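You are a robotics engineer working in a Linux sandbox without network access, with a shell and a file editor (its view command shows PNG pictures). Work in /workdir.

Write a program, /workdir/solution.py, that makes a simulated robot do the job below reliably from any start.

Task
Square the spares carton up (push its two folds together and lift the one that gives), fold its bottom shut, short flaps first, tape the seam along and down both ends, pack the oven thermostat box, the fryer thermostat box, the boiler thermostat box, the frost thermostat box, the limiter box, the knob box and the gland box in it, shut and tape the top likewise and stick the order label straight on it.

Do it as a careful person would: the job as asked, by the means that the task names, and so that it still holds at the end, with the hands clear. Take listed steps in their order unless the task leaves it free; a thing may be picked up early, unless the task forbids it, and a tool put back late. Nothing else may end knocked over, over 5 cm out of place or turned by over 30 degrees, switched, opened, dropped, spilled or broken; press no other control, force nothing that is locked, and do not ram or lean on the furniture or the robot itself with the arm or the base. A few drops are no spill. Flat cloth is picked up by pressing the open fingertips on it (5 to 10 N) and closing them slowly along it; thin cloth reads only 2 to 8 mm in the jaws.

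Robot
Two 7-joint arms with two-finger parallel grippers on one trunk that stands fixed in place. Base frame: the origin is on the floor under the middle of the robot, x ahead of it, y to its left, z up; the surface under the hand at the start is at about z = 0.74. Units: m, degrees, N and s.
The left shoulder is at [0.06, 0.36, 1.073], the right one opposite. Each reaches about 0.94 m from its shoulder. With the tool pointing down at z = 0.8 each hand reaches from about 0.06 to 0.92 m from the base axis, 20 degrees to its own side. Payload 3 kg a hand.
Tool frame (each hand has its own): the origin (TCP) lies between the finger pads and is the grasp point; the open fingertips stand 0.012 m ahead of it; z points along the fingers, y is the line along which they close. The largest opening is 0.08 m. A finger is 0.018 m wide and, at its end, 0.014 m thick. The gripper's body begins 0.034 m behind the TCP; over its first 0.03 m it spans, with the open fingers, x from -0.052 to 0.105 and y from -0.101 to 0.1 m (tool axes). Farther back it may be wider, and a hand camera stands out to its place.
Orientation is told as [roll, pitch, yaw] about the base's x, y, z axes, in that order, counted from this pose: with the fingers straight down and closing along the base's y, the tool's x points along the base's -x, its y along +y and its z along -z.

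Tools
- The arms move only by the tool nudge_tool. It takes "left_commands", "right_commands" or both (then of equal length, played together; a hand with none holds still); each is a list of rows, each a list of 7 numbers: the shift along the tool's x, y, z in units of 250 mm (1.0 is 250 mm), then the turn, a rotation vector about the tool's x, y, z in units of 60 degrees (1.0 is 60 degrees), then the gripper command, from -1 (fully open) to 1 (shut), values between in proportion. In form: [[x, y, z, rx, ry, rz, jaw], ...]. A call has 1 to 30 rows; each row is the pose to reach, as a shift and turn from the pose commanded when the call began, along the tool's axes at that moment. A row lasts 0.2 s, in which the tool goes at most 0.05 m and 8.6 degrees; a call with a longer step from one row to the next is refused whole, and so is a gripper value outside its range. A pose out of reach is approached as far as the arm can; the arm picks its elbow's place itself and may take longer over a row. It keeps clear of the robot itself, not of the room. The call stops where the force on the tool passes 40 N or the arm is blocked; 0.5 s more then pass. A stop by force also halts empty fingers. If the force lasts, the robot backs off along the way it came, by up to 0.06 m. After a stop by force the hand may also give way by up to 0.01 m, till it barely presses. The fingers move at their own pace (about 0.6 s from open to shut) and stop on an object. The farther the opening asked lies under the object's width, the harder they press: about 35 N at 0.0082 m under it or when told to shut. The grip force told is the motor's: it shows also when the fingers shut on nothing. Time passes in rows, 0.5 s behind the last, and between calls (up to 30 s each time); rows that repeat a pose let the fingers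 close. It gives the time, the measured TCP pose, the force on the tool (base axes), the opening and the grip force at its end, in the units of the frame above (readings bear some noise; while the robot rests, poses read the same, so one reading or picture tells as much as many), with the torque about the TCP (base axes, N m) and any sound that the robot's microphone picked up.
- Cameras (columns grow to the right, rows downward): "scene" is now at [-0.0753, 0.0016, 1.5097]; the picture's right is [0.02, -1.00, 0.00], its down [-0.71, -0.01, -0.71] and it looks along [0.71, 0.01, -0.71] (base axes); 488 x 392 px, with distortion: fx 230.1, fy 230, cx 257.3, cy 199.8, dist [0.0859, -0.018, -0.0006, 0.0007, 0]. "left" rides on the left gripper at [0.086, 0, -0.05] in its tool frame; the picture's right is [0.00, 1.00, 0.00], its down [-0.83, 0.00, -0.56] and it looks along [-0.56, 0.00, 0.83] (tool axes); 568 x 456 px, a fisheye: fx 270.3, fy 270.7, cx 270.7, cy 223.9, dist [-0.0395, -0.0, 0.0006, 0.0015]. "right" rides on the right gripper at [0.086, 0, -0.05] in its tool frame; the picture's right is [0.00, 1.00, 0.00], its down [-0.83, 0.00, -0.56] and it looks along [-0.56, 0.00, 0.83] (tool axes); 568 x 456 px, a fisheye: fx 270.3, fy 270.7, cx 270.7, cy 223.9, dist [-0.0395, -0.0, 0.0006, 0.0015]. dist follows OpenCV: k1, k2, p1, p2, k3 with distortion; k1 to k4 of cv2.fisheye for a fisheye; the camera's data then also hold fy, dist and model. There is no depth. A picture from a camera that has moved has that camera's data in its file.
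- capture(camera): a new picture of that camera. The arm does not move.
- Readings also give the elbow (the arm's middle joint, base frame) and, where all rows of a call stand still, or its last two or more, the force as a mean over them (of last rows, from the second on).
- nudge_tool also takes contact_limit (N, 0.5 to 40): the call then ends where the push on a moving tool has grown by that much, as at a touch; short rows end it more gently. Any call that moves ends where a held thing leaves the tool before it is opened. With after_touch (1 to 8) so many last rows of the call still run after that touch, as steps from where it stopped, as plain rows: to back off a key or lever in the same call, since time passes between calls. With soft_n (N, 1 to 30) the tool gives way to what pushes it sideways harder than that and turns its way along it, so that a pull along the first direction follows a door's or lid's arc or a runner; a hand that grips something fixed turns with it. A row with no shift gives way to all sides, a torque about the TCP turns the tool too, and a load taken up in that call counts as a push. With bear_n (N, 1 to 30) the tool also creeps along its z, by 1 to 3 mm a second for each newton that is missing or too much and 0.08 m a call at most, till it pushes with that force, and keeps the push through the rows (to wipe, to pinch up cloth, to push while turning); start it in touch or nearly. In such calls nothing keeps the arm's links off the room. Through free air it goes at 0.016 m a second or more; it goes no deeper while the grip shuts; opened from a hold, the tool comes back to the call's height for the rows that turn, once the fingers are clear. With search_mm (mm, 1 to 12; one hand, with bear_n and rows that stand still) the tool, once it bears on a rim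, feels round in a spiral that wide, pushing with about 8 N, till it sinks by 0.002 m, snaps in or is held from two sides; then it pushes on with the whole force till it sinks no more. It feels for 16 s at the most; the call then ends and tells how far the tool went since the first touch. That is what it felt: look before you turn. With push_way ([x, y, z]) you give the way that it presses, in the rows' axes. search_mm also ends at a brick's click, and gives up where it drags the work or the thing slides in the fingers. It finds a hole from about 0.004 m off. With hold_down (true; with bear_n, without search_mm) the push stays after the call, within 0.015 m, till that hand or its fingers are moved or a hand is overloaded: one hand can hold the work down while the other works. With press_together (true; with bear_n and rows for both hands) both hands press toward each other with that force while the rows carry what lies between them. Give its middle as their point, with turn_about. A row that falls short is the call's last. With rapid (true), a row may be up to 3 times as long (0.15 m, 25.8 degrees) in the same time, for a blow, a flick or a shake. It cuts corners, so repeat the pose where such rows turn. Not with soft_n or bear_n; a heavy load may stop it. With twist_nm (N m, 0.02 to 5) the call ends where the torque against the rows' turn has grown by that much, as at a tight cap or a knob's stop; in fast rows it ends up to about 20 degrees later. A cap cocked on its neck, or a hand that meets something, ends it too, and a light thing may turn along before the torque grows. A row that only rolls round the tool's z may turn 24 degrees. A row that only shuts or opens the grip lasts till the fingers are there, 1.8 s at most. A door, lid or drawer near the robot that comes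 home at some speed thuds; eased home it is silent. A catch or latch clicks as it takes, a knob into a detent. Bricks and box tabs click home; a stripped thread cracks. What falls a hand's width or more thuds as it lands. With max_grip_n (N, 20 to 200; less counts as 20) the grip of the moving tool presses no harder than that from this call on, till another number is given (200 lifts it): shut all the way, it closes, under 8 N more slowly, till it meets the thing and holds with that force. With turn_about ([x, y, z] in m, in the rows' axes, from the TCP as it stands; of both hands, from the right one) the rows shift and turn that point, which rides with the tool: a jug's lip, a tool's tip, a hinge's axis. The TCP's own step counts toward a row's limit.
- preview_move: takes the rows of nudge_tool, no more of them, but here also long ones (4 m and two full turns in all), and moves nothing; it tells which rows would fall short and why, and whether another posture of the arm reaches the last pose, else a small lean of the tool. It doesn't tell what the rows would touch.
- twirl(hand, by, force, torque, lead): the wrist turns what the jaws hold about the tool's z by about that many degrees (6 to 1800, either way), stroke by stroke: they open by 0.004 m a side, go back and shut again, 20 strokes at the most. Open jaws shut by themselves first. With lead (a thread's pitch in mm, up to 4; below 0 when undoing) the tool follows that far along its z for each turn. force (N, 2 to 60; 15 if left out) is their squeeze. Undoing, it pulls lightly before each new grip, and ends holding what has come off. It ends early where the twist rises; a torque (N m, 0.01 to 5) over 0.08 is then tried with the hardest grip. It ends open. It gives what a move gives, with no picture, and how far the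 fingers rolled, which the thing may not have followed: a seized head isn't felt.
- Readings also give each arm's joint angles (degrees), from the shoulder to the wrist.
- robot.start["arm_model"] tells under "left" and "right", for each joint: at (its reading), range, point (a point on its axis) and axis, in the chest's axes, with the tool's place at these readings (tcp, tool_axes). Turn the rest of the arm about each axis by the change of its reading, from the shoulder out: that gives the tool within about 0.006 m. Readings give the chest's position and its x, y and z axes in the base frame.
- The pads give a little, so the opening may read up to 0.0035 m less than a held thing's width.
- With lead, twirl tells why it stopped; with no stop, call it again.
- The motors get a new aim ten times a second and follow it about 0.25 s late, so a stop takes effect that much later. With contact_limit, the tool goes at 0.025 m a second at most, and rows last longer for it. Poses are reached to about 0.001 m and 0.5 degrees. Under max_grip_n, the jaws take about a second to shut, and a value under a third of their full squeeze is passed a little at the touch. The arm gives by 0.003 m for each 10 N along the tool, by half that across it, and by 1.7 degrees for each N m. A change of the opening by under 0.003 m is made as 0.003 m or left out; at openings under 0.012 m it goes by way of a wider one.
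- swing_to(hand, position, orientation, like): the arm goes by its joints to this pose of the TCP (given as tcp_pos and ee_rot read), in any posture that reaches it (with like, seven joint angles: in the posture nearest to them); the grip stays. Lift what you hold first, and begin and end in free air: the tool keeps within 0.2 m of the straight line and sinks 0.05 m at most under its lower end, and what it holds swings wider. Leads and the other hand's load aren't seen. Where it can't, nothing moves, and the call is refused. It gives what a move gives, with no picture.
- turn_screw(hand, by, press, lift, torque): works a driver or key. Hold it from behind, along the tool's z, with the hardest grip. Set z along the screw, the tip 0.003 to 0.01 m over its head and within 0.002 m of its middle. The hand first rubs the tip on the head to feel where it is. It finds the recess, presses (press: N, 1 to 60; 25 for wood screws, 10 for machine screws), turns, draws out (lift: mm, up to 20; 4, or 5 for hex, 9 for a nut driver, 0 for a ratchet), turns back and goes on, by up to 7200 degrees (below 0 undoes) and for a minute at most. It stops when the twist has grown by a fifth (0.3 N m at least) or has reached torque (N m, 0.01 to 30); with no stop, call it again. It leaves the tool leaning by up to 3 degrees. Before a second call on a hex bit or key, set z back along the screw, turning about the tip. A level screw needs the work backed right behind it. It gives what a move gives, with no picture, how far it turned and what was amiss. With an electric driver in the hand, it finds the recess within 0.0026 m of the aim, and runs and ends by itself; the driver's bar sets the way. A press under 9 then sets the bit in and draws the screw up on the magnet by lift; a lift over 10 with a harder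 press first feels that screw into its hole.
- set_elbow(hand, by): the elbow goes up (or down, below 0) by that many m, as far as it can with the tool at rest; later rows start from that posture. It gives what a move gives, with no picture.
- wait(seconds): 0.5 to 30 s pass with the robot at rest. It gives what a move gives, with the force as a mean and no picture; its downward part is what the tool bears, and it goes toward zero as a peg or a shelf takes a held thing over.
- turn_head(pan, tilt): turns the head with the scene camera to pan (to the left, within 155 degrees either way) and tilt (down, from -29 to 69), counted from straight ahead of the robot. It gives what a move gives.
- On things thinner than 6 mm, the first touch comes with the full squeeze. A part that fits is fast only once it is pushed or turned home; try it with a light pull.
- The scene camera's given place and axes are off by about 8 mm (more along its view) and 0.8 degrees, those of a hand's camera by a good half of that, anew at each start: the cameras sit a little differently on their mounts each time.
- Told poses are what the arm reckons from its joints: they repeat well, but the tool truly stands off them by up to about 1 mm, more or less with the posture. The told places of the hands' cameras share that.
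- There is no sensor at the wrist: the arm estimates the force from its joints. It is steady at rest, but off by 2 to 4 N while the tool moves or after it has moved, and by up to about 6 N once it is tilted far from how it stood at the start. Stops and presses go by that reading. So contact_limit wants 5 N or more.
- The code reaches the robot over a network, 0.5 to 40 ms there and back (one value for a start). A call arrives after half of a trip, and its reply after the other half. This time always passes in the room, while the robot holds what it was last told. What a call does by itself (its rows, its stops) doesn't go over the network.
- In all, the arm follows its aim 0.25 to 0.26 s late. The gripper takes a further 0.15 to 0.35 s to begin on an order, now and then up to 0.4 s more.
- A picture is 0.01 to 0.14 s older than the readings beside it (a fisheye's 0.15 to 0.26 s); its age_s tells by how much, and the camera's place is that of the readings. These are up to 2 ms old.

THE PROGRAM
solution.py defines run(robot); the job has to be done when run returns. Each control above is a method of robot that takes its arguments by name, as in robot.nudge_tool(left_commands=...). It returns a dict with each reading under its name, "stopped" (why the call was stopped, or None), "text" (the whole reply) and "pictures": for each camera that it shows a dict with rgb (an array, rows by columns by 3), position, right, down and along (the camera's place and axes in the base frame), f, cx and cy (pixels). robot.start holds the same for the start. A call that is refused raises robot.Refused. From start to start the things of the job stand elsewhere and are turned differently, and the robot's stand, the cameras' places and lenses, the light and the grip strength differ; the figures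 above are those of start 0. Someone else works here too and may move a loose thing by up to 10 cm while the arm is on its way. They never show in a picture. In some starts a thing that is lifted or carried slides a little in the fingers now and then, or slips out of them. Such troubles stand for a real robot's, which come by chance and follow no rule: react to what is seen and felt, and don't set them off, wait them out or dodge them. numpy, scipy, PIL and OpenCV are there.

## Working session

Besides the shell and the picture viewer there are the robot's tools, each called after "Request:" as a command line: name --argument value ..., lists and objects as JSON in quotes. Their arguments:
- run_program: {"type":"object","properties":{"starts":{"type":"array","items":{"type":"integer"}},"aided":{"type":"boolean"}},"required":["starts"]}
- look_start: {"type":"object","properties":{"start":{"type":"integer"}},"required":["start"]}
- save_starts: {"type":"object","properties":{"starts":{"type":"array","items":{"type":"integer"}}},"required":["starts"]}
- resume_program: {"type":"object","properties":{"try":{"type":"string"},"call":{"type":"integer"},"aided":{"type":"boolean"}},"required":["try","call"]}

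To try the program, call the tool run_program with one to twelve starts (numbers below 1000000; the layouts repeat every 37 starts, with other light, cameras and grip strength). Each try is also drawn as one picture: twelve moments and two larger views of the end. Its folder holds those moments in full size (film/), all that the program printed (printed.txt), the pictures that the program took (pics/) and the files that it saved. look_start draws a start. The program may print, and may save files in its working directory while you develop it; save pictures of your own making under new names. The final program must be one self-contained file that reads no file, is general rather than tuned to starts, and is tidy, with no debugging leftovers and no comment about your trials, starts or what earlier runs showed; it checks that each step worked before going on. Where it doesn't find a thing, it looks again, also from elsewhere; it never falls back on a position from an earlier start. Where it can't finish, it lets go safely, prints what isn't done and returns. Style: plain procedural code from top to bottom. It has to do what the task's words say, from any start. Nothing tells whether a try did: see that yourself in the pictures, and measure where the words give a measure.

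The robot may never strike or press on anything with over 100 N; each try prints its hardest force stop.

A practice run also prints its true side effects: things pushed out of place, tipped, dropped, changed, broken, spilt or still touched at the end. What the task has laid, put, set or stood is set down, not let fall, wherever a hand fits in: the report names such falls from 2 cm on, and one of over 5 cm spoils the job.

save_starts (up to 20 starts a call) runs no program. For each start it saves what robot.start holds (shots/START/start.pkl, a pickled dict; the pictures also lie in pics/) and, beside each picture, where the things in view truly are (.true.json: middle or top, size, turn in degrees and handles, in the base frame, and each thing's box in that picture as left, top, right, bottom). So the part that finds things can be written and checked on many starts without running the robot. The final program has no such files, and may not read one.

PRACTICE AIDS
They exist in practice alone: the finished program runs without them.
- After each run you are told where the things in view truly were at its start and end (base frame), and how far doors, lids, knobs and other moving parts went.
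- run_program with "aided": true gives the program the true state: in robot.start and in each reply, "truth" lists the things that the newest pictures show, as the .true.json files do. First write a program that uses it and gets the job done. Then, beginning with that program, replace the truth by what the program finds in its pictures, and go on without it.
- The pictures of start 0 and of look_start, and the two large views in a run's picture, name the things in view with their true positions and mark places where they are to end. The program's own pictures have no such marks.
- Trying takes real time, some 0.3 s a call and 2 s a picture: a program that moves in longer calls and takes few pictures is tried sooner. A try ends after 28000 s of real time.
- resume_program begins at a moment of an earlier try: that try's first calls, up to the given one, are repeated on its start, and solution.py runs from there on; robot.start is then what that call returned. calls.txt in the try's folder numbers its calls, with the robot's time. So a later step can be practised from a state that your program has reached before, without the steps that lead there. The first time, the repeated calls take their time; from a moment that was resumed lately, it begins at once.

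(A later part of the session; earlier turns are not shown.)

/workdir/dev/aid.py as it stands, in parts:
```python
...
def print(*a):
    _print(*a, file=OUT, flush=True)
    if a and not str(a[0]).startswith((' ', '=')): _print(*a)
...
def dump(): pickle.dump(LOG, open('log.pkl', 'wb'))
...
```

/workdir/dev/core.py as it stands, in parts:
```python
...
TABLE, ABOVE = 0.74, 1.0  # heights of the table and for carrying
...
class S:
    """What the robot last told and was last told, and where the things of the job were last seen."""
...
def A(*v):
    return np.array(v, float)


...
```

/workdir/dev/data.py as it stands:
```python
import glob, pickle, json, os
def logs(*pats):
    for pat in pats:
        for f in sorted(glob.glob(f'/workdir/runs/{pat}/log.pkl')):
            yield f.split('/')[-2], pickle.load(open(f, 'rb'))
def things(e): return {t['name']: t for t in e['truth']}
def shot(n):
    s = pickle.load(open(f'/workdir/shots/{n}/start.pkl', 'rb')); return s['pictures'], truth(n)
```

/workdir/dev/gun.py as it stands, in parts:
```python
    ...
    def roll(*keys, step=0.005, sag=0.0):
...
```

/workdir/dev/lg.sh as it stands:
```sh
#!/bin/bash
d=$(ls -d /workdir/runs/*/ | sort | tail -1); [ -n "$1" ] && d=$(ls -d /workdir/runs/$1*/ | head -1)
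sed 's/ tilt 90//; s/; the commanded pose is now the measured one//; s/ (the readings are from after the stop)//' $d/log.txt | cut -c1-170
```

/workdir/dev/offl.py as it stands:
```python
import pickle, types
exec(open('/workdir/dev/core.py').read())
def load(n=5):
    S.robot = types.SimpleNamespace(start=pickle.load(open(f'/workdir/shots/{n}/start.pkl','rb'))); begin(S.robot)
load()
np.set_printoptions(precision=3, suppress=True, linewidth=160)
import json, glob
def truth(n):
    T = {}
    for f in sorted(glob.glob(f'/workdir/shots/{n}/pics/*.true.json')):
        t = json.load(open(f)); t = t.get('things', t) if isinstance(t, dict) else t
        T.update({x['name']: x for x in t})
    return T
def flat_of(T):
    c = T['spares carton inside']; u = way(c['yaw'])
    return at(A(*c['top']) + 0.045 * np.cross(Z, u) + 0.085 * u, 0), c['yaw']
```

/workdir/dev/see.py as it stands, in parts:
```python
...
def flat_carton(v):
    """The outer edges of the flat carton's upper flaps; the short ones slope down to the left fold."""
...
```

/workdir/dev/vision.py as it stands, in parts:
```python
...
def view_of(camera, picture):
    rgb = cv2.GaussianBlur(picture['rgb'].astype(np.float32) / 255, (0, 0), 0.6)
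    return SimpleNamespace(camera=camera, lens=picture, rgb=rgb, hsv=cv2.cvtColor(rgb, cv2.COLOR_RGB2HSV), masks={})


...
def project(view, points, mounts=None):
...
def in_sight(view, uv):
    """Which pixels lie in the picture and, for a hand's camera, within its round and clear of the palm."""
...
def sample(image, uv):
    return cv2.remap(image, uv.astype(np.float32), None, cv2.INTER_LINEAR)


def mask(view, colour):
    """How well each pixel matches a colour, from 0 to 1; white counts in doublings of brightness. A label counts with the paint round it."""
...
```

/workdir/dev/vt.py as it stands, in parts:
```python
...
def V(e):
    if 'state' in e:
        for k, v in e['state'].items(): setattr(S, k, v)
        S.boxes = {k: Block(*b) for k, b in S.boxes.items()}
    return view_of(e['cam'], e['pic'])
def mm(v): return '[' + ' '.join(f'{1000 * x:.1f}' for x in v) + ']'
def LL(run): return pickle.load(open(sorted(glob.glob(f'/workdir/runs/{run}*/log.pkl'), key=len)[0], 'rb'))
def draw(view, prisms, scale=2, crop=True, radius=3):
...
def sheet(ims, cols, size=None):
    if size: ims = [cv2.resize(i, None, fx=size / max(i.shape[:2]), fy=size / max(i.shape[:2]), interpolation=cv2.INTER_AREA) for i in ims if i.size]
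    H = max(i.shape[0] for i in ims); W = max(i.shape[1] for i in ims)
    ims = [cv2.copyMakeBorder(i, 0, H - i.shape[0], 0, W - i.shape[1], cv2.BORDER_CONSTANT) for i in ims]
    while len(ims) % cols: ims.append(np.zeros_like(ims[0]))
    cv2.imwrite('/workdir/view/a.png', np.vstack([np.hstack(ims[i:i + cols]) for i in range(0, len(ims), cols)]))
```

Request:
run_program --starts '[1,2,4,6]' --aided true

```text
start 1: the program ran to its end; ended at 902 s after 454 calls; force stops 0; side effects: none; picture: runs/095_start1/film.png
truly, at the start (base frame, m): oven thermostat box middle [0.566, 0.392, 0.76], turned -21.0 degrees; spares carton inside top [0.656, 0.184, 0.828], turned -108.0 degrees; fryer thermostat box middle [0.628, 0.489, 0.76], turned 101.0 degrees; boiler thermostat box middle [0.868, 0.384, 0.76], turned -124.0 degrees; frost thermostat box middle [0.523, 0.247, 0.76], turned -39.0 degrees; limiter box middle [0.859, 0.478, 0.758], turned 11.0 degrees; knob box middle [0.744, 0.503, 0.761], turned 112.0 degrees; gland box middle [0.733, 0.402, 0.755], turned -115.0 degrees; order label middle [0.691, -0.477, 0.815], turned -93.0 degrees; spares carton back wall middle [0.645, 0.009, 0.752], turned to 178.0 degrees (shut 90.0, open 0.0); spares carton back bottom flap middle [0.556, 0.038, 0.752], turned to 0.0 degrees (shut 90.0, open 0.0); spares carton right bottom flap middle [0.549, 0.004, 0.745], turned to -0.0 degrees (shut 90.0, open 0.0); spares carton back top flap middle [0.734, -0.021, 0.752], turned to 0.0 degrees (shut 90.0, open 0.0); spares carton front bottom flap middle [0.61, 0.199, 0.742], turned to 0.0 degrees (shut 90.0, open 0.0); spares carton left wall middle [0.71, 0.203, 0.749], turned to 2.0 degrees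 (shut 90.0, open 0.0); spares carton front top flap middle [0.788, 0.14, 0.742], turned to 0.0 degrees (shut 90.0, open 0.0)
truly, at the end (base frame, m): spares carton middle [0.636, 0.102, 0.792], turned -1.0 degrees; order label middle [0.63, -0.028, 0.845], turned -87.0 degrees; label feeder middle [0.717, -0.478, 0.777], turned -93.0 degrees
truly, parts that move: spares carton back wall turns from 90 (shut) to 0 (open) degrees: 178 at the start, 45 to 178 on the way, 90 at the end; spares carton back bottom flap turns from 90 (shut) to 0 (open) degrees: 0 at the start, 0 to 90.3 on the way, 90 at the end; spares carton right bottom flap turns from 90 (shut) to 0 (open) degrees: -0 at the start, -0 to 99.4 on the way, 89.7 at the end; spares carton back top flap turns from 90 (shut) to 0 (open) degrees: 0 at the start, -24.3 to 90.3 on the way, 90.1 at the end; spares carton front bottom flap turns from 90 (shut) to 0 (open) degrees: 0 at the start, 0 to 90.3 on the way, 90.1 at the end; spares carton left wall turns from 90 (shut) to 0 (open) degrees: 2 at the start, 2 to 135 on the way, 90 at the end; spares carton front top flap turns from 90 (shut) to 0 (open) degrees: 0 at the start, -24.7 to 90.3 on the way, 90.2 at the end; spares carton left bottom flap turns from 90 (shut) to 0 (open) degrees: 0 at the start, 0 to 99 on the way, 89.8 at the end
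The label lies 3.0 degrees off the seam.
The carton is packed, taped and labelled.

start 2: the program ran to its end; ended at 938 s after 481 calls; force stops 0; side effects: none; picture: runs/095_start2/film.png
truly, at the start (base frame, m): spares carton middle [0.583, 0.099, 0.742], turned -86.0 degrees; oven thermostat box middle [0.821, 0.362, 0.76], turned -31.0 degrees; spares carton inside top [0.538, 0.096, 0.828], turned -86.0 degrees; fryer thermostat box middle [0.65, 0.484, 0.76], turned -33.0 degrees; boiler thermostat box middle [0.695, 0.362, 0.76], turned -1.0 degrees; frost thermostat box middle [0.571, 0.318, 0.76], turned 117.0 degrees; limiter box middle [0.529, 0.478, 0.758], turned -30.0 degrees; knob box middle [0.765, 0.271, 0.761], turned 177.0 degrees; gland box middle [0.706, 0.586, 0.755], turned 5.0 degrees; order label middle [0.592, -0.474, 0.815], turned -62.0 degrees; spares carton back top flap middle [0.688, -0.064, 0.752], turned to 0.0 degrees (shut 90.0, open 0.0); spares carton back wall middle [0.594, -0.07, 0.752], turned to 178.0 degrees (shut 90.0, open 0.0); spares carton front top flap middle [0.676, 0.105, 0.742], turned to 0.0 degrees (shut 90.0, open 0.0); spares carton left top flap middle [0.67, 0.14, 0.749], turned to 0.0 degrees (shut 90.0, open 0.0); spares carton back bottom flap middle [0.5, -0.077, 0.752], turned to 0.0 degrees (shut 90.0, open 0.0); spares carton left wall middle [0.58, 0.134, 0.749], turned to 2.0 degrees (shut 90.0, open 0.0)
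truly, at the end (base frame, m): spares carton middle [0.633, 0.122, 0.792], turned 0.0 degrees; order label middle [0.63, -0.009, 0.845], turned -88.0 degrees; label feeder middle [0.615, -0.462, 0.777], turned -62.0 degrees
truly, parts that move: spares carton back top flap turns from 90 (shut) to 0 (open) degrees: 0 at the start, -25.4 to 90.3 on the way, 90.2 at the end; spares carton back wall turns from 90 (shut) to 0 (open) degrees: 178 at the start, 45 to 178 on the way, 90.1 at the end; spares carton front top flap turns from 90 (shut) to 0 (open) degrees: 0 at the start, -25.5 to 90.3 on the way, 90.2 at the end; spares carton left top flap turns from 90 (shut) to 0 (open) degrees: 0 at the start, 0 to 99.6 on the way, 89.9 at the end; spares carton back bottom flap turns from 90 (shut) to 0 (open) degrees: 0 at the start, 0 to 90.3 on the way, 90 at the end; spares carton left wall turns from 90 (shut) to 0 (open) degrees: 2 at the start, 2 to 135 on the way, 89.9 at the end; spares carton left bottom flap turns from 90 (shut) to 0 (open) degrees: 0 at the start, 0 to 99.8 on the way, 89.9 at the end; spares carton front bottom flap turns from 90 (shut) to 0 (open) degrees: 0 at the start, 0 to 90.3 on the way, 90.1 at the end
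square_carton: the fingertips missed the folds
The boiler thermostat box: stopped in row 4 (left hand): the held thing left the tool; the commanded pose is now the measured one
The label lies 1.2 degrees off the seam.
The carton is packed, taped and labelled.

start 4: the program ran to its end; ended at 960 s after 475 calls; force stops 0; side effects: none; picture: runs/095_start4/film.png
truly, at the start (base frame, m): spares carton middle [0.556, 0.152, 0.742], turned -86.0 degrees; oven thermostat box middle [0.8, 0.384, 0.76], turned 141.0 degrees; spares carton inside top [0.511, 0.149, 0.828], turned -86.0 degrees; fryer thermostat box middle [0.776, 0.13, 0.76], turned 116.0 degrees; boiler thermostat box middle [0.755, 0.531, 0.76], turned -60.0 degrees; frost thermostat box middle [0.582, 0.372, 0.76], turned 85.0 degrees; limiter box middle [0.548, 0.503, 0.758], turned 172.0 degrees; knob box middle [0.911, 0.407, 0.761], turned 136.0 degrees; gland box middle [0.702, 0.361, 0.755], turned -86.0 degrees; order label middle [0.75, -0.428, 0.815], turned -127.0 degrees; spares carton back wall middle [0.567, -0.017, 0.752], turned to 178.0 degrees (shut 90.0, open 0.0); spares carton back top flap middle [0.661, -0.011, 0.752], turned to 0.0 degrees (shut 90.0, open 0.0); spares carton back bottom flap middle [0.474, -0.024, 0.752], turned to 0.0 degrees (shut 90.0, open 0.0); spares carton front top flap middle [0.649, 0.159, 0.742], turned to 0.0 degrees (shut 90.0, open 0.0); spares carton left wall middle [0.553, 0.187, 0.749], turned to 2.0 degrees (shut 90.0, open 0.0); spares carton front bottom flap middle [0.462, 0.146, 0.742], turned to 0.0 degrees (shut 90.0, open 0.0)
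truly, at the end (base frame, m): spares carton middle [0.636, 0.116, 0.792], turned 0.0 degrees; order label middle [0.633, -0.015, 0.845], turned -89.0 degrees
truly, parts that move: spares carton back wall turns from 90 (shut) to 0 (open) degrees: 178 at the start, 45 to 178 on the way, 90.1 at the end; spares carton back top flap turns from 90 (shut) to 0 (open) degrees: 0 at the start, -24.3 to 90.3 on the way, 90.2 at the end; spares carton back bottom flap turns from 90 (shut) to 0 (open) degrees: 0 at the start, 0 to 90.3 on the way, 90 at the end; spares carton front top flap turns from 90 (shut) to 0 (open) degrees: 0 at the start, -24.2 to 90.3 on the way, 90.2 at the end; spares carton left wall turns from 90 (shut) to 0 (open) degrees: 2 at the start, 2 to 135 on the way, 89.9 at the end; spares carton front bottom flap turns from 90 (shut) to 0 (open) degrees: 0 at the start, 0 to 90.3 on the way, 90.1 at the end; spares carton left bottom flap turns from 90 (shut) to 0 (open) degrees: 0 at the start, 0 to 99.5 on the way, 89.8 at the end; spares carton left top flap turns from 90 (shut) to 0 (open) degrees: 0 at the start, 0 to 99.6 on the way, 89.9 at the end
The label lies 1.7 degrees off the seam.
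The carton is packed, taped and labelled.

start 6: the program ran to its end; ended at 552 s after 289 calls; force stops 0; side effects: sp glands on the floor; picture: runs/095_start6/film.png
truly, at the start (base frame, m): oven thermostat box middle [0.537, 0.28, 0.76], turned -145.0 degrees; spares carton inside top [0.638, -0.001, 0.828], turned -92.0 degrees; fryer thermostat box middle [0.883, 0.213, 0.76], turned 69.0 degrees; boiler thermostat box middle [0.739, 0.399, 0.76], turned 72.0 degrees; frost thermostat box middle [0.656, 0.215, 0.76], turned 89.0 degrees; limiter box middle [0.558, 0.438, 0.758], turned 122.0 degrees; knob box middle [0.767, 0.223, 0.761], turned -102.0 degrees; gland box middle [0.868, 0.377, 0.755], turned 125.0 degrees; order label middle [0.564, -0.545, 0.815], turned -73.0 degrees; spares carton back bottom flap middle [0.582, -0.169, 0.752], turned to 0.0 degrees (shut 90.0, open 0.0); spares carton back wall middle [0.676, -0.173, 0.752], turned to 178.0 degrees (shut 90.0, open 0.0); spares carton front bottom flap middle [0.589, 0.0, 0.742], turned to 0.0 degrees (shut 90.0, open 0.0); spares carton back top flap middle [0.77, -0.177, 0.752], turned to 0.0 degrees (shut 90.0, open 0.0); spares carton left bottom flap middle [0.594, 0.035, 0.749], turned to 0.0 degrees (shut 90.0, open 0.0); spares carton left wall middle [0.684, 0.032, 0.749], turned to 2.0 degrees (shut 90.0, open 0.0); spares carton front top flap middle [0.776, -0.007, 0.742], turned to 0.0 degrees (shut 90.0, open 0.0)
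truly, at the end (base frame, m): spares carton middle [0.721, -0.008, 0.792], turned -89.0 degrees; oven thermostat box middle [0.537, 0.28, 0.76], turned -145.0 degrees; fryer thermostat box middle [0.661, 0.3, 0.76], turned 0.0 degrees; boiler thermostat box middle [0.739, 0.399, 0.76], turned 72.0 degrees; frost thermostat box middle [0.661, 0.5, 0.76], turned 0.0 degrees; limiter box middle [0.558, 0.438, 0.758], turned 122.0 degrees; knob box middle [0.767, 0.223, 0.761], turned -102.0 degrees; gland box middle [0.528, 0.632, 0.015], turned -21.0 degrees; order label middle [0.564, -0.545, 0.815], turned -73.0 degrees; red tape gun middle [0.712, -0.35, 0.769], turned -12.0 degrees; spares carton right top flap middle [0.637, -0.131, 0.882], turned to -0.0 degrees (shut 90.0, open 0.0); label feeder middle [0.589, -0.537, 0.777], turned -73.0 degrees; spares carton right wall middle [0.636, -0.131, 0.792], turned to 89.9 degrees (shut 90.0, open 0.0); spares carton back top flap middle [0.542, -0.011, 0.886], turned to -8.0 degrees (shut 90.0, open 0.0); spares carton front top flap middle [0.728, -0.008, 0.886], turned to -8.9 degrees (shut 90.0, open 0.0); spares carton back wall middle [0.548, -0.011, 0.792], turned to 90.1 degrees (shut 90.0, open 0.0)
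truly, parts that move: spares carton back bottom flap turns from 90 (shut) to 0 (open) degrees: 0 at the start, 0 to 90.3 on the way, 90.2 at the end; spares carton back wall turns from 90 (shut) to 0 (open) degrees: 178 at the start, 45 to 178 on the way, 90.1 at the end; spares carton front bottom flap turns from 90 (shut) to 0 (open) degrees: 0 at the start, 0 to 90.3 on the way, 90.2 at the end; spares carton back top flap turns from 90 (shut) to 0 (open) degrees: 0 at the start, -23.7 to 0.6 on the way, -8 at the end; spares carton left bottom flap turns from 90 (shut) to 0 (open) degrees: 0 at the start, 0 to 99.4 on the way, 89.9 at the end; spares carton left wall turns from 90 (shut) to 0 (open) degrees: 2 at the start, 2 to 135 on the way, 89.9 at the end; spares carton front top flap turns from 90 (shut) to 0 (open) degrees: 0 at the start, -25.1 to 0.9 on the way, -8.9 at the end; spares carton left top flap turns from 90 (shut) to 0 (open) degrees: 0 at the start, 0 to 0 on the way, 0 at the end
pack_boxes: the gland box is not to be seen
pack_boxes: the gland box is not to be seen
pack_boxes: the gland box is not to be seen
Not done: pack the boxes; fold the top shut; tape the top; stick the label on.
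```

```bash
cd /workdir/dev; ./lg.sh 095_start6 | head -40; for s in 1 2 4; do echo -- $s; ./lg.sh 095_start$s | grep -E "TROUBLE|BOX|FINAL|slide|strain|folds|splayed|seam|gun start|move"; done; python3 lv.py 095_start6 1 1 list | cut -c1-900
```

```text
== 0 find the things call 0 t 0
   cameras 0.91 [5 -0 4 4 7 -8] [5 -4 1 3 11 -0] [0 7 -12 -12 1 3]
   flat [680 -89] -92.1 err [-0 -1] -0.1
   gun [667 -360] -12.0 1.00 err [2 0] -0.0
   label [565 -544] 17.1 1.00 err [1 1] 0.1
== 1 square the carton up call 31 t 51
   move frost thermostat (('left', -90, 0, 0, 0.018, 0), '[660 500 0]', 0)
   gripped frost thermostat 0.0508 66.8
   move fryer thermostat (('left', -90, 15, 0, 0.018, 0), '[660 300 0]', 0)
   gripped fryer thermostat 0.051 91.5
   move gland (('left', -90, 15, 0, 0.018, 0), '[540 560 0]', 0)
   gripped gland 0.0452 118.2
   settle left [-16.  36.  36. 107. -18.  42. -64.] [ 18.  30.   0. 107.  13.  41. -84.]
   folds 0.61 [-1 4] 0.3
   strain 0.0089
   elbow left None qL[  5  32  15 105  55  45 -116] qR[ -18  25  22 116  42  46 -117] [-0 -0 -0]
   elbow right None qL[  1  36  22 102  72  52 -128] qR[ -12  28  16 113  67  59 -132] [-1 2 1]
   carton [-4 -0] 87.9 sk12 0.99 err [-0 -0] 0.9
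== 2 fold the bottom shut call 99 t 195
   carton [-4 -0] 87.9 sk12 0.98 err [-0 -0] 0.9
   shorts [0.04 0.06]
   carton [-4 -0] 87.9 sk-0 0.99 err [-0 -1] 0.9
   shorts [0.03 0.03]
   flaps [2. 2.] {'lbf': 48, 'rbf': 48}
   carton [8 -0] 87.6 sk-1 0.99 err [-0 -0] -0.4
   shorts [2.08 2.37]
   flaps [42.  1.] {'rbf': 86, 'lbf': 87}
   carton [-3 1] 87.9 sk-0 0.99 err [-1 -0] -0.1
   shorts [2.35 2.38]
   flaps [41. 43.] {'lbf': 87, 'rbf': 87}
== 3 tape the bottom call 128 t 259
   carton [-3 1] 87.9 sk-0 0.99 err [-1 -1] -0.1
   turned F [0 0 -0] [-2 -2 -0] lag [1 0 0] [-0 0 -0] th=90 lbf=86 rbf=87 fbf=41 bbf=42 [635 -10 921] 0.0
   carton [-1 0] 0.3 sk1 0.99 err [-1 0] 0.3
   gun [668 -359] -12.2 0.99 err [2 0] -0.2
   aside 0.0
   gun gripped [-40 19 -1] -12.0 0 0.022
   force 19.7
   slide [1 -1] 0.83
   gun start [-40 17 -0] -18.0 89 0.022
-- 1
   move limiter (('left', -90, 15, 12, 0.018, 0), '[520 560 0]', 0)
   folds 0.55 [-3 0] 1.7
   strain 0.0079
   slide [-1 1] 0.77
   gun start [-41 18 0] -9.0 90 0.022
   seam 1.0 [array([0.81, 0.82, 0.52], dtype=float32), array([0.8 , 0.82, 0.49], dtype=float32)]
   splayed [-8, -9]
   BOX knob 0.96 [744 503] err [0 -0] 3 False 0 49
   BOX oven thermostat 1.00 [566 390] err [0 -2] -0 False 0 50
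   slide [0 1] 0.79
   gun start [-40 17 -0] -9.0 90 0.022
   seam 1.0 [array([0.83, 0.84, 0.53], dtype=float32), array([0.81, 0.82, 0.5 ], dtype=float32)]
The label lies 3.0 degrees off the seam.
   FINAL label [-4 -43 845] 4.0 0 troubles 0 t 902 calls 454
-- 2
   folds 0.55 [-1 4] 0.2
square_carton: the fingertips missed the folds
   TROUBLE call 49 t 84 ['square_carton:1424'] qL[ 29  32 -11 130  44  20 -108] qR[ 10 32  7 127  8 18 -86]
   folds 0.57 [1 5] 0.3
   strain 0.0065
   slide [2 0] 0.85
   gun start [-42 17 -1] -15.0 89 0.0221
   seam 1.0 [array([0.82, 0.83, 0.53], dtype=float32), array([0.82, 0.83, 0.54], dtype=float32)]
   splayed [-9, -10]
   BOX boiler thermostat 0.92 [695 359] err [-0 -3] 0 False 0 62
   BOX boiler thermostat 1.00 [679 366] err [0 -3] 0 False 0 63
   BOX boiler thermostat 0.97 [679 367] err [0 -2] 0 False 0 64
   slide [2 1] 0.88
   gun start [-41 17 -0] -13.0 89 0.0221
   seam 1.0 [array([0.83, 0.84, 0.53], dtype=float32), array([0.82, 0.84, 0.54], dtype=float32)]
The label lies 1.2 degrees off the seam.
   FINAL label [-3 -44 845] 2.0 0 troubles 1 t 938 calls 481
-- 4
   BOX boiler thermostat 1.00 [753 526] err [-2 -5] -0 False 0 11
   BOX gland 0.67 [702 358] err [-0 -3] 0 False 0 11
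   BOX gland 0.67 [702 358] err [-0 -3] 0 False 0 12
   move fryer thermostat (('left', -90, 0, 0, 0.018, 0), '[780 260 0]', 0)
   move knob (('left', 0, 28, 0, 0.018, 0), '[660 460 0]', -90)
   BOX knob 0.95 [910 404] err [-1 -3] -0 False 0 14
   folds 0.6 [-1 4] 0.5
   strain 0.0063
   slide [-2 0] 0.62
   gun start [-43 18 1] -2.0 90 0.0218
   seam 1.0 [array([0.82, 0.85, 0.55], dtype=float32), array([0.83, 0.85, 0.57], dtype=float32)]
   splayed [-9, -9]
   BOX boiler thermostat 1.00 [754 526] err [-1 -5] 0 False 0 51
   slide [-1 1] 0.81
   gun start [-43 18 0] -7.0 90 0.0218
   seam 1.0 [array([0.83, 0.85, 0.55], dtype=float32), array([0.84, 0.86, 0.57], dtype=float32)]
The label lies 1.7 degrees off the seam.
   FINAL label [-3 -44 845] 1.0 0 troubles 0 t 960 calls 475
0:s/find_flat_carton 1:s/look_over 2:l/look_over 3:l/look_over 4:l/look_over 5:l/look_over 6:r/look_over 7:r/look_over 8:r/look_over 9:r/look_over 10:s/find_flat_carton 11:l/find_boxes 12:l/pick 13:l/pick 14:l/pick 15:l/square_up 16:r/square_up 17:l/find_carton 18:r/find_carton 19:l/find_carton 20:r/find_carton 21:l/find_carton 22:r/find_carton 23:l/find_carton 24:r/find_carton 25:l/find_carton 26:r/find_carton 27:l/find_carton 28:r/find_carton 29:s/turned 30:l/find_carton 31:r/find_carton 32:r/take_gun 33:s/gun gripped 34:l/tape 35:s/taped 36:s/gun back 37:l/find_carton 38:r/find_carton 39:l/find_carton 40:r/find_carton 41:s/flipped 42:l/find_carton 43:r/find_carton 44:l/find_carton 45:r/find_carton 46:s/turned 47:l/find_carton 48:r/find_carton 49:l/find_carton 50:r/find_carton 51:l/find_boxes 52:l/find_boxes 53:l/find_boxes 54:l/find_boxes 55:s/trouble 56:l/find_carton 57:r/find_carton
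```

View /workdir/runs/095_start6/film.png

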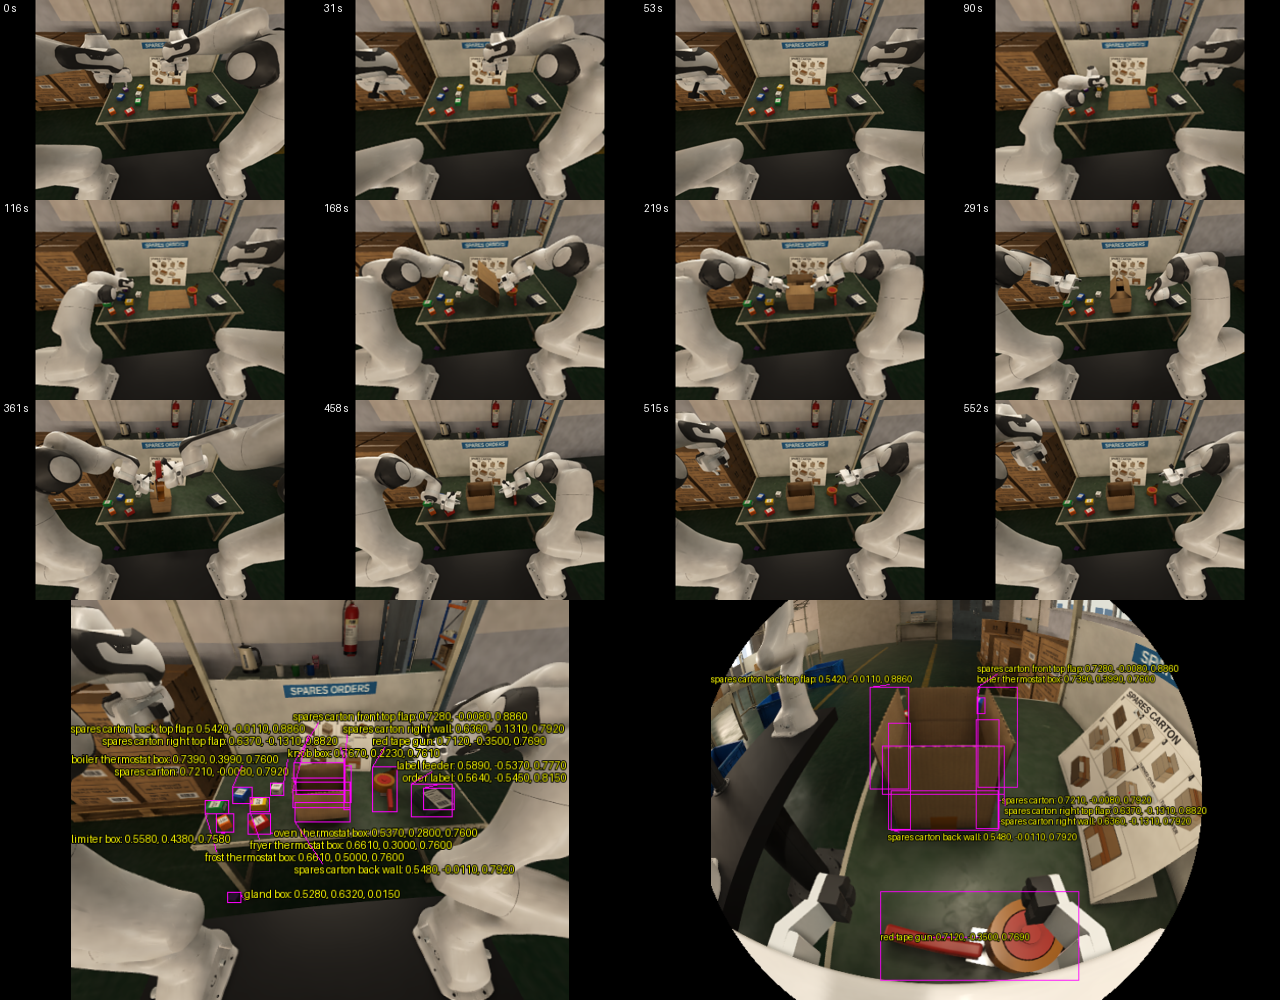

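```bash
cd /workdir/dev; cat > t_t.py <<'E'
exec(open('vt.py').read())
ims=[]
x,y=np.meshgrid(np.arange(1.15,0.3,-0.005),np.arange(0.8,-0.85,-0.005),indexing='ij')
for n in range(37):
    P,T=shot(n); v=view_of('scene',P['scene'])
    im=sample(v.lens['rgb'][...,::-1].copy(),project(v,np.stack([x,y,0*x+TABLE],-1))); im=np.clip(255*(im/255.)**0.6,0,255).astype(np.uint8)
    for yy in (0.6,0.5): im[::3,int(round((0.8-yy)/0.005))]=(0,255,255)
    im[int(round((1.15-0.45)/0.005)),::3]=(0,255,255)
    cv2.putText(im,str(n),(3,14),0,0.5,(0,0,255),1); ims.append(im[30:,:300])
sheet(ims,5)
E
python3 t_t.py
```

```text
(no output)
```

View /workdir/view/a.png

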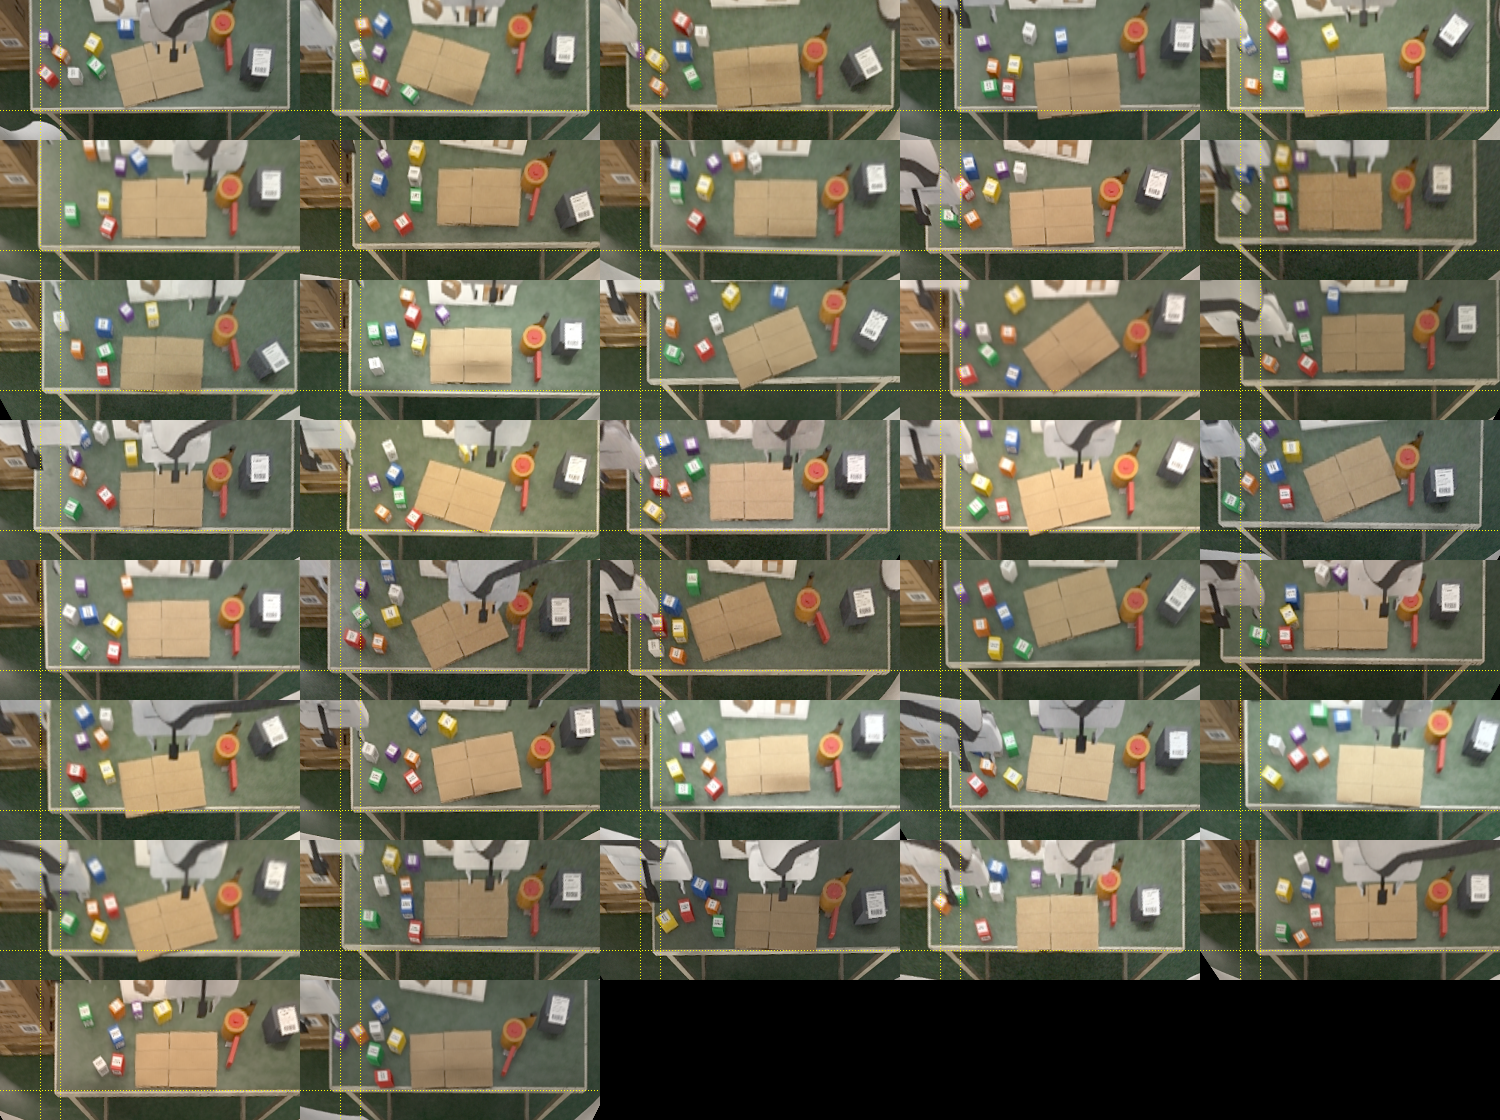

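```bash
cd /workdir/dev; cat >> see.py <<'E'


def table_corner(views):
    """The table's front left corner, from the pale rim that runs round its top."""
    def rim(across, offsets, along, stretch):
        points = TABLE * Z + offsets[:, None, None] * across + stretch[:, None] * along
        votes = 0
        for view in views:
            uv = project(view, points)
            bright, seen = sample(mask(view, 'white'), uv), in_sight(view, uv)
            ridge = bright - np.maximum(np.roll(bright, 4, 0), np.roll(bright, -4, 0))
            votes = votes + (np.clip(ridge, 0, 0.5) * seen).sum(1)
        return offsets[4 + votes[4:-4].argmax()]

    return A(rim(X, np.arange(0.34, 0.6, 0.005), Y, np.arange(-0.4, 0.45, 0.01)), rim(Y, np.arange(0.42, 0.8, 0.005), X, np.arange(0.52, 0.9, 0.01)), 0)
E
cat > t_t.py <<'E'
exec(open('vt.py').read())
for run, L in logs('09[25]_*', '086*', '076*'):
    vs=[V(e) for e in L[1:10] if e['tag'] in ('look_over','first','survey')]
    if vs: print(run, mm(table_corner(vs)), mm(table_corner(vs[:1])), mm(table_corner(vs[4:5])), len(vs))
S.mounts.clear(); C={}
for n in range(37):
    P,T=shot(n); C[n]=table_corner([view_of(c,P[c]) for c in P]); print(n, mm(C[n][:2]), end=' ')
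pickle.dump(C,open('corners.pkl','wb'))
ims=[]
for r in ('095_start2','095_start1'):
  for e in [e for e in LL(r) if e['tag']=='square_up'][:2]:
    v=V(e); ims.append(draw(v,flat_carton(S.flat),1.3,False))
sheet(ims,2)
E
python3 t_t.py; ./lg.sh 095_start2 | head -12
```

```text
092_start14 [510.0 590.0 0.0] [490.0 590.0 0.0] [515.0 595.0 0.0] 9
095_start1 [455.0 640.0 0.0] [440.0 630.0 0.0] [455.0 645.0 0.0] 9
095_start2 [455.0 635.0 0.0] [465.0 665.0 0.0] [450.0 635.0 0.0] 8
095_start4 [455.0 630.0 0.0] [460.0 660.0 0.0] [455.0 625.0 0.0] 9
095_start6 [450.0 535.0 0.0] [480.0 535.0 0.0] [550.0 535.0 0.0] 9
== 0 find the things call 0 t 0
   settle left [ -12.   25.   48.   97.  -20.   67. -138.] [  29.   18.   -0.   97.   -0.   64. -151.]
   cameras 0.88 [-3 3 1 0 3 -4] [-2 4 -5 -14 -5 -4] [0 2 16 -13 2 -1]
   flat [588 13] -86.2 err [-1 -1] -0.2
   gun [591 -276] 0.6 1.00 err [2 -1] 0.6
   label [593 -474] 27.7 1.00 err [1 -0] -0.3
== 1 square the carton up call 36 t 64
   folds 0.55 [-1 4] 0.2
square_carton: the fingertips missed the folds
   TROUBLE call 49 t 84 ['square_carton:1424'] qL[ 29  32 -11 130  44  20 -108] qR[ 10 32  7 127  8 18 -86]
   flat [586 9] -86.0 err [-3 -2] 0.0
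   folds 0.57 [1 5] 0.3Traceback (most recent call last):
  File "/workdir/dev/t_t.py", line 4, in <module>
    if vs: print(run, mm(table_corner(vs)), mm(table_corner(vs[:1])), mm(table_corner(vs[4:5])), len(vs))
                                                                         ~~~~~~~~~~~~^^^^^^^^^
  File "<string>", line 185, in table_corner
  File "<string>", line 183, in rim
TypeError: 'int' object is not subscriptable
```

View /workdir/view/a.png

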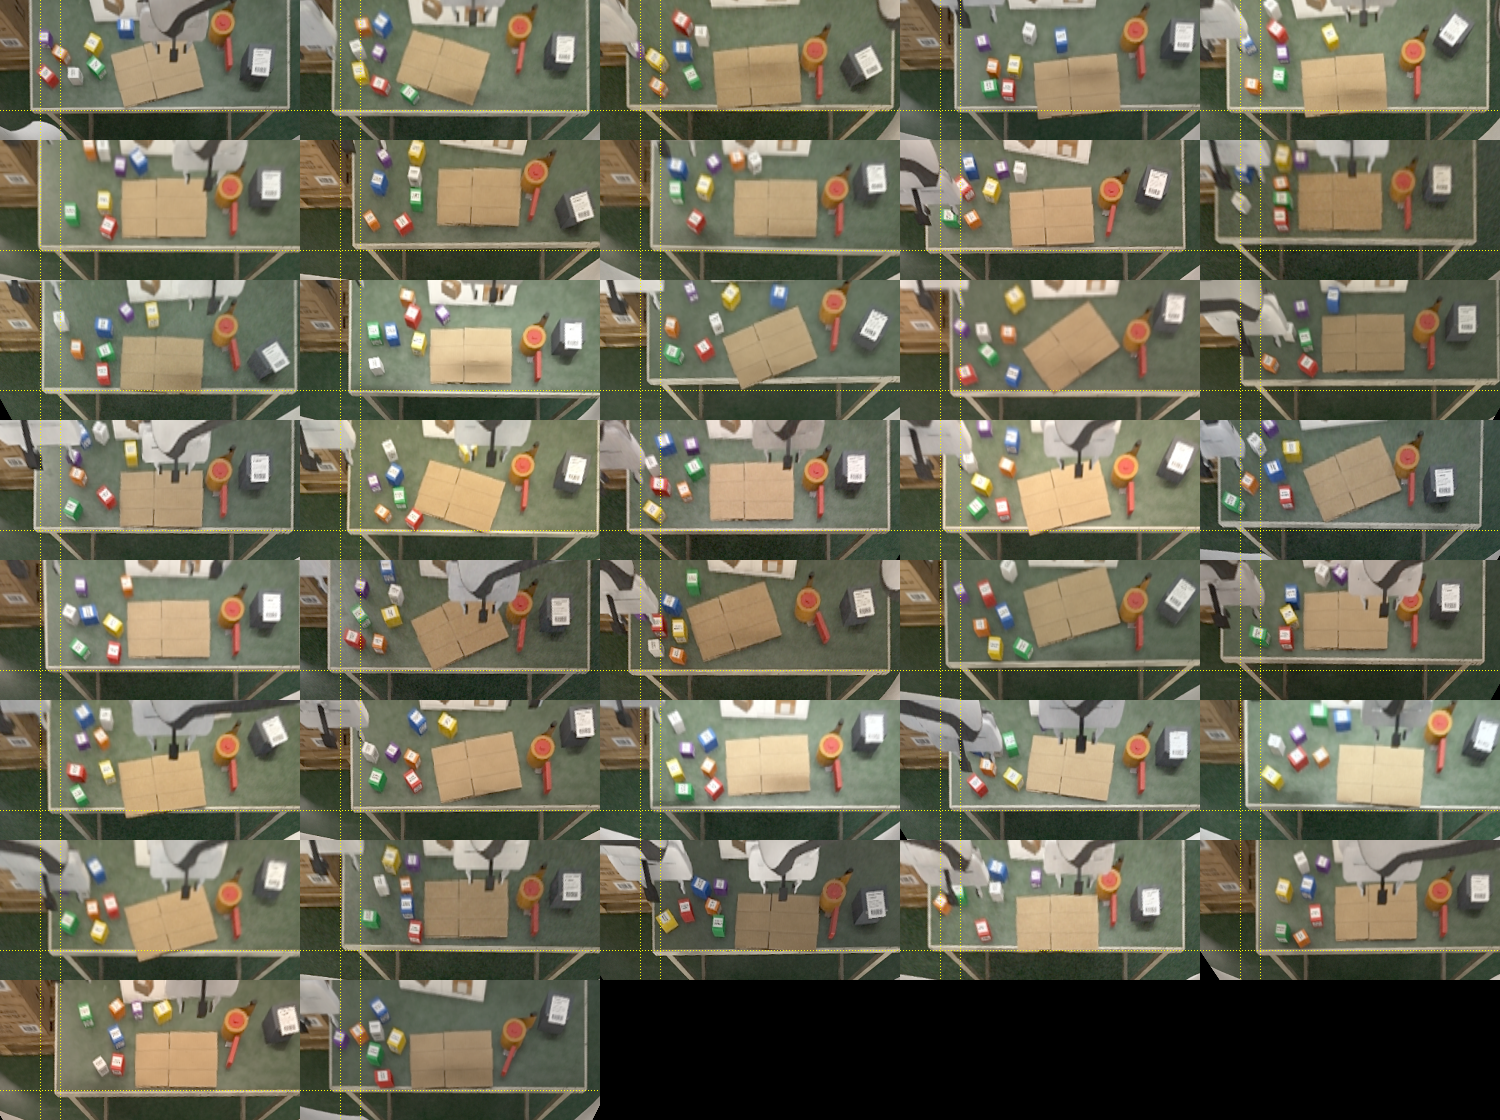

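```bash
cd /workdir/dev; cat > t_t.py <<'E'
exec(open('vt.py').read())
for run, L in logs('09[25]_*'):
    vs=[V(e) for e in L[1:10] if e['tag'] in ('look_over',)]; V(L[12])
    print(run, mm(table_corner(vs)), mm(table_corner(vs[:1])), mm(table_corner(vs[4:5])), len(vs))
S.mounts={}; C={}
for n in range(37):
    P,T=shot(n); C[n]=table_corner([view_of(c,P[c]) for c in P]); print(n, *np.round(1000*C[n][:2]).astype(int), end=' | ')
pickle.dump(C,open('corners.pkl','wb'))
ims=[]
for e in [e for e in LL('095_start2') if e['tag']=='square_up'][:2]:
    v=V(e); ims.append(draw(v,flat_carton(S.flat),1.3,False))
sheet(ims,2)
E
python3 t_t.py
```

```text
092_start14 [505.0 590.0 0.0] [495.0 590.0 0.0] [510.0 585.0 0.0] 9
095_start1 [460.0 640.0 0.0] [450.0 640.0 0.0] [460.0 640.0 0.0] 9
095_start2 [455.0 635.0 0.0] [450.0 645.0 0.0] [455.0 645.0 0.0] 8
095_start4 [455.0 635.0 0.0] [450.0 635.0 0.0] [455.0 635.0 0.0] 9
095_start6 [460.0 535.0 0.0] [455.0 530.0 0.0] [545.0 540.0 0.0] 9
0 455 645 | 1 450 640 | 2 455 640 | 3 460 525 | 4 455 630 | 5 460 595 | 6 460 535 | 7 455 545 | 8 460 645 | 9 500 695 | 10 450 585 | 11 440 545 | 12 505 585 | 13 445 545 | 14 500 590 | 15 450 640 | 16 450 590 | 17 460 640 | 18 460 575 | 19 455 705 | 20 460 540 | 21 455 645 | 22 445 640 | 23 455 540 | 24 505 685 | 25 455 535 | 26 460 545 | 27 465 550 | 28 465 540 | 29 455 570 | 30 450 545 | 31 455 585 | 32 445 540 | 33 460 635 | 34 450 520 | 35 455 525 | 36 450 640 | 
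```

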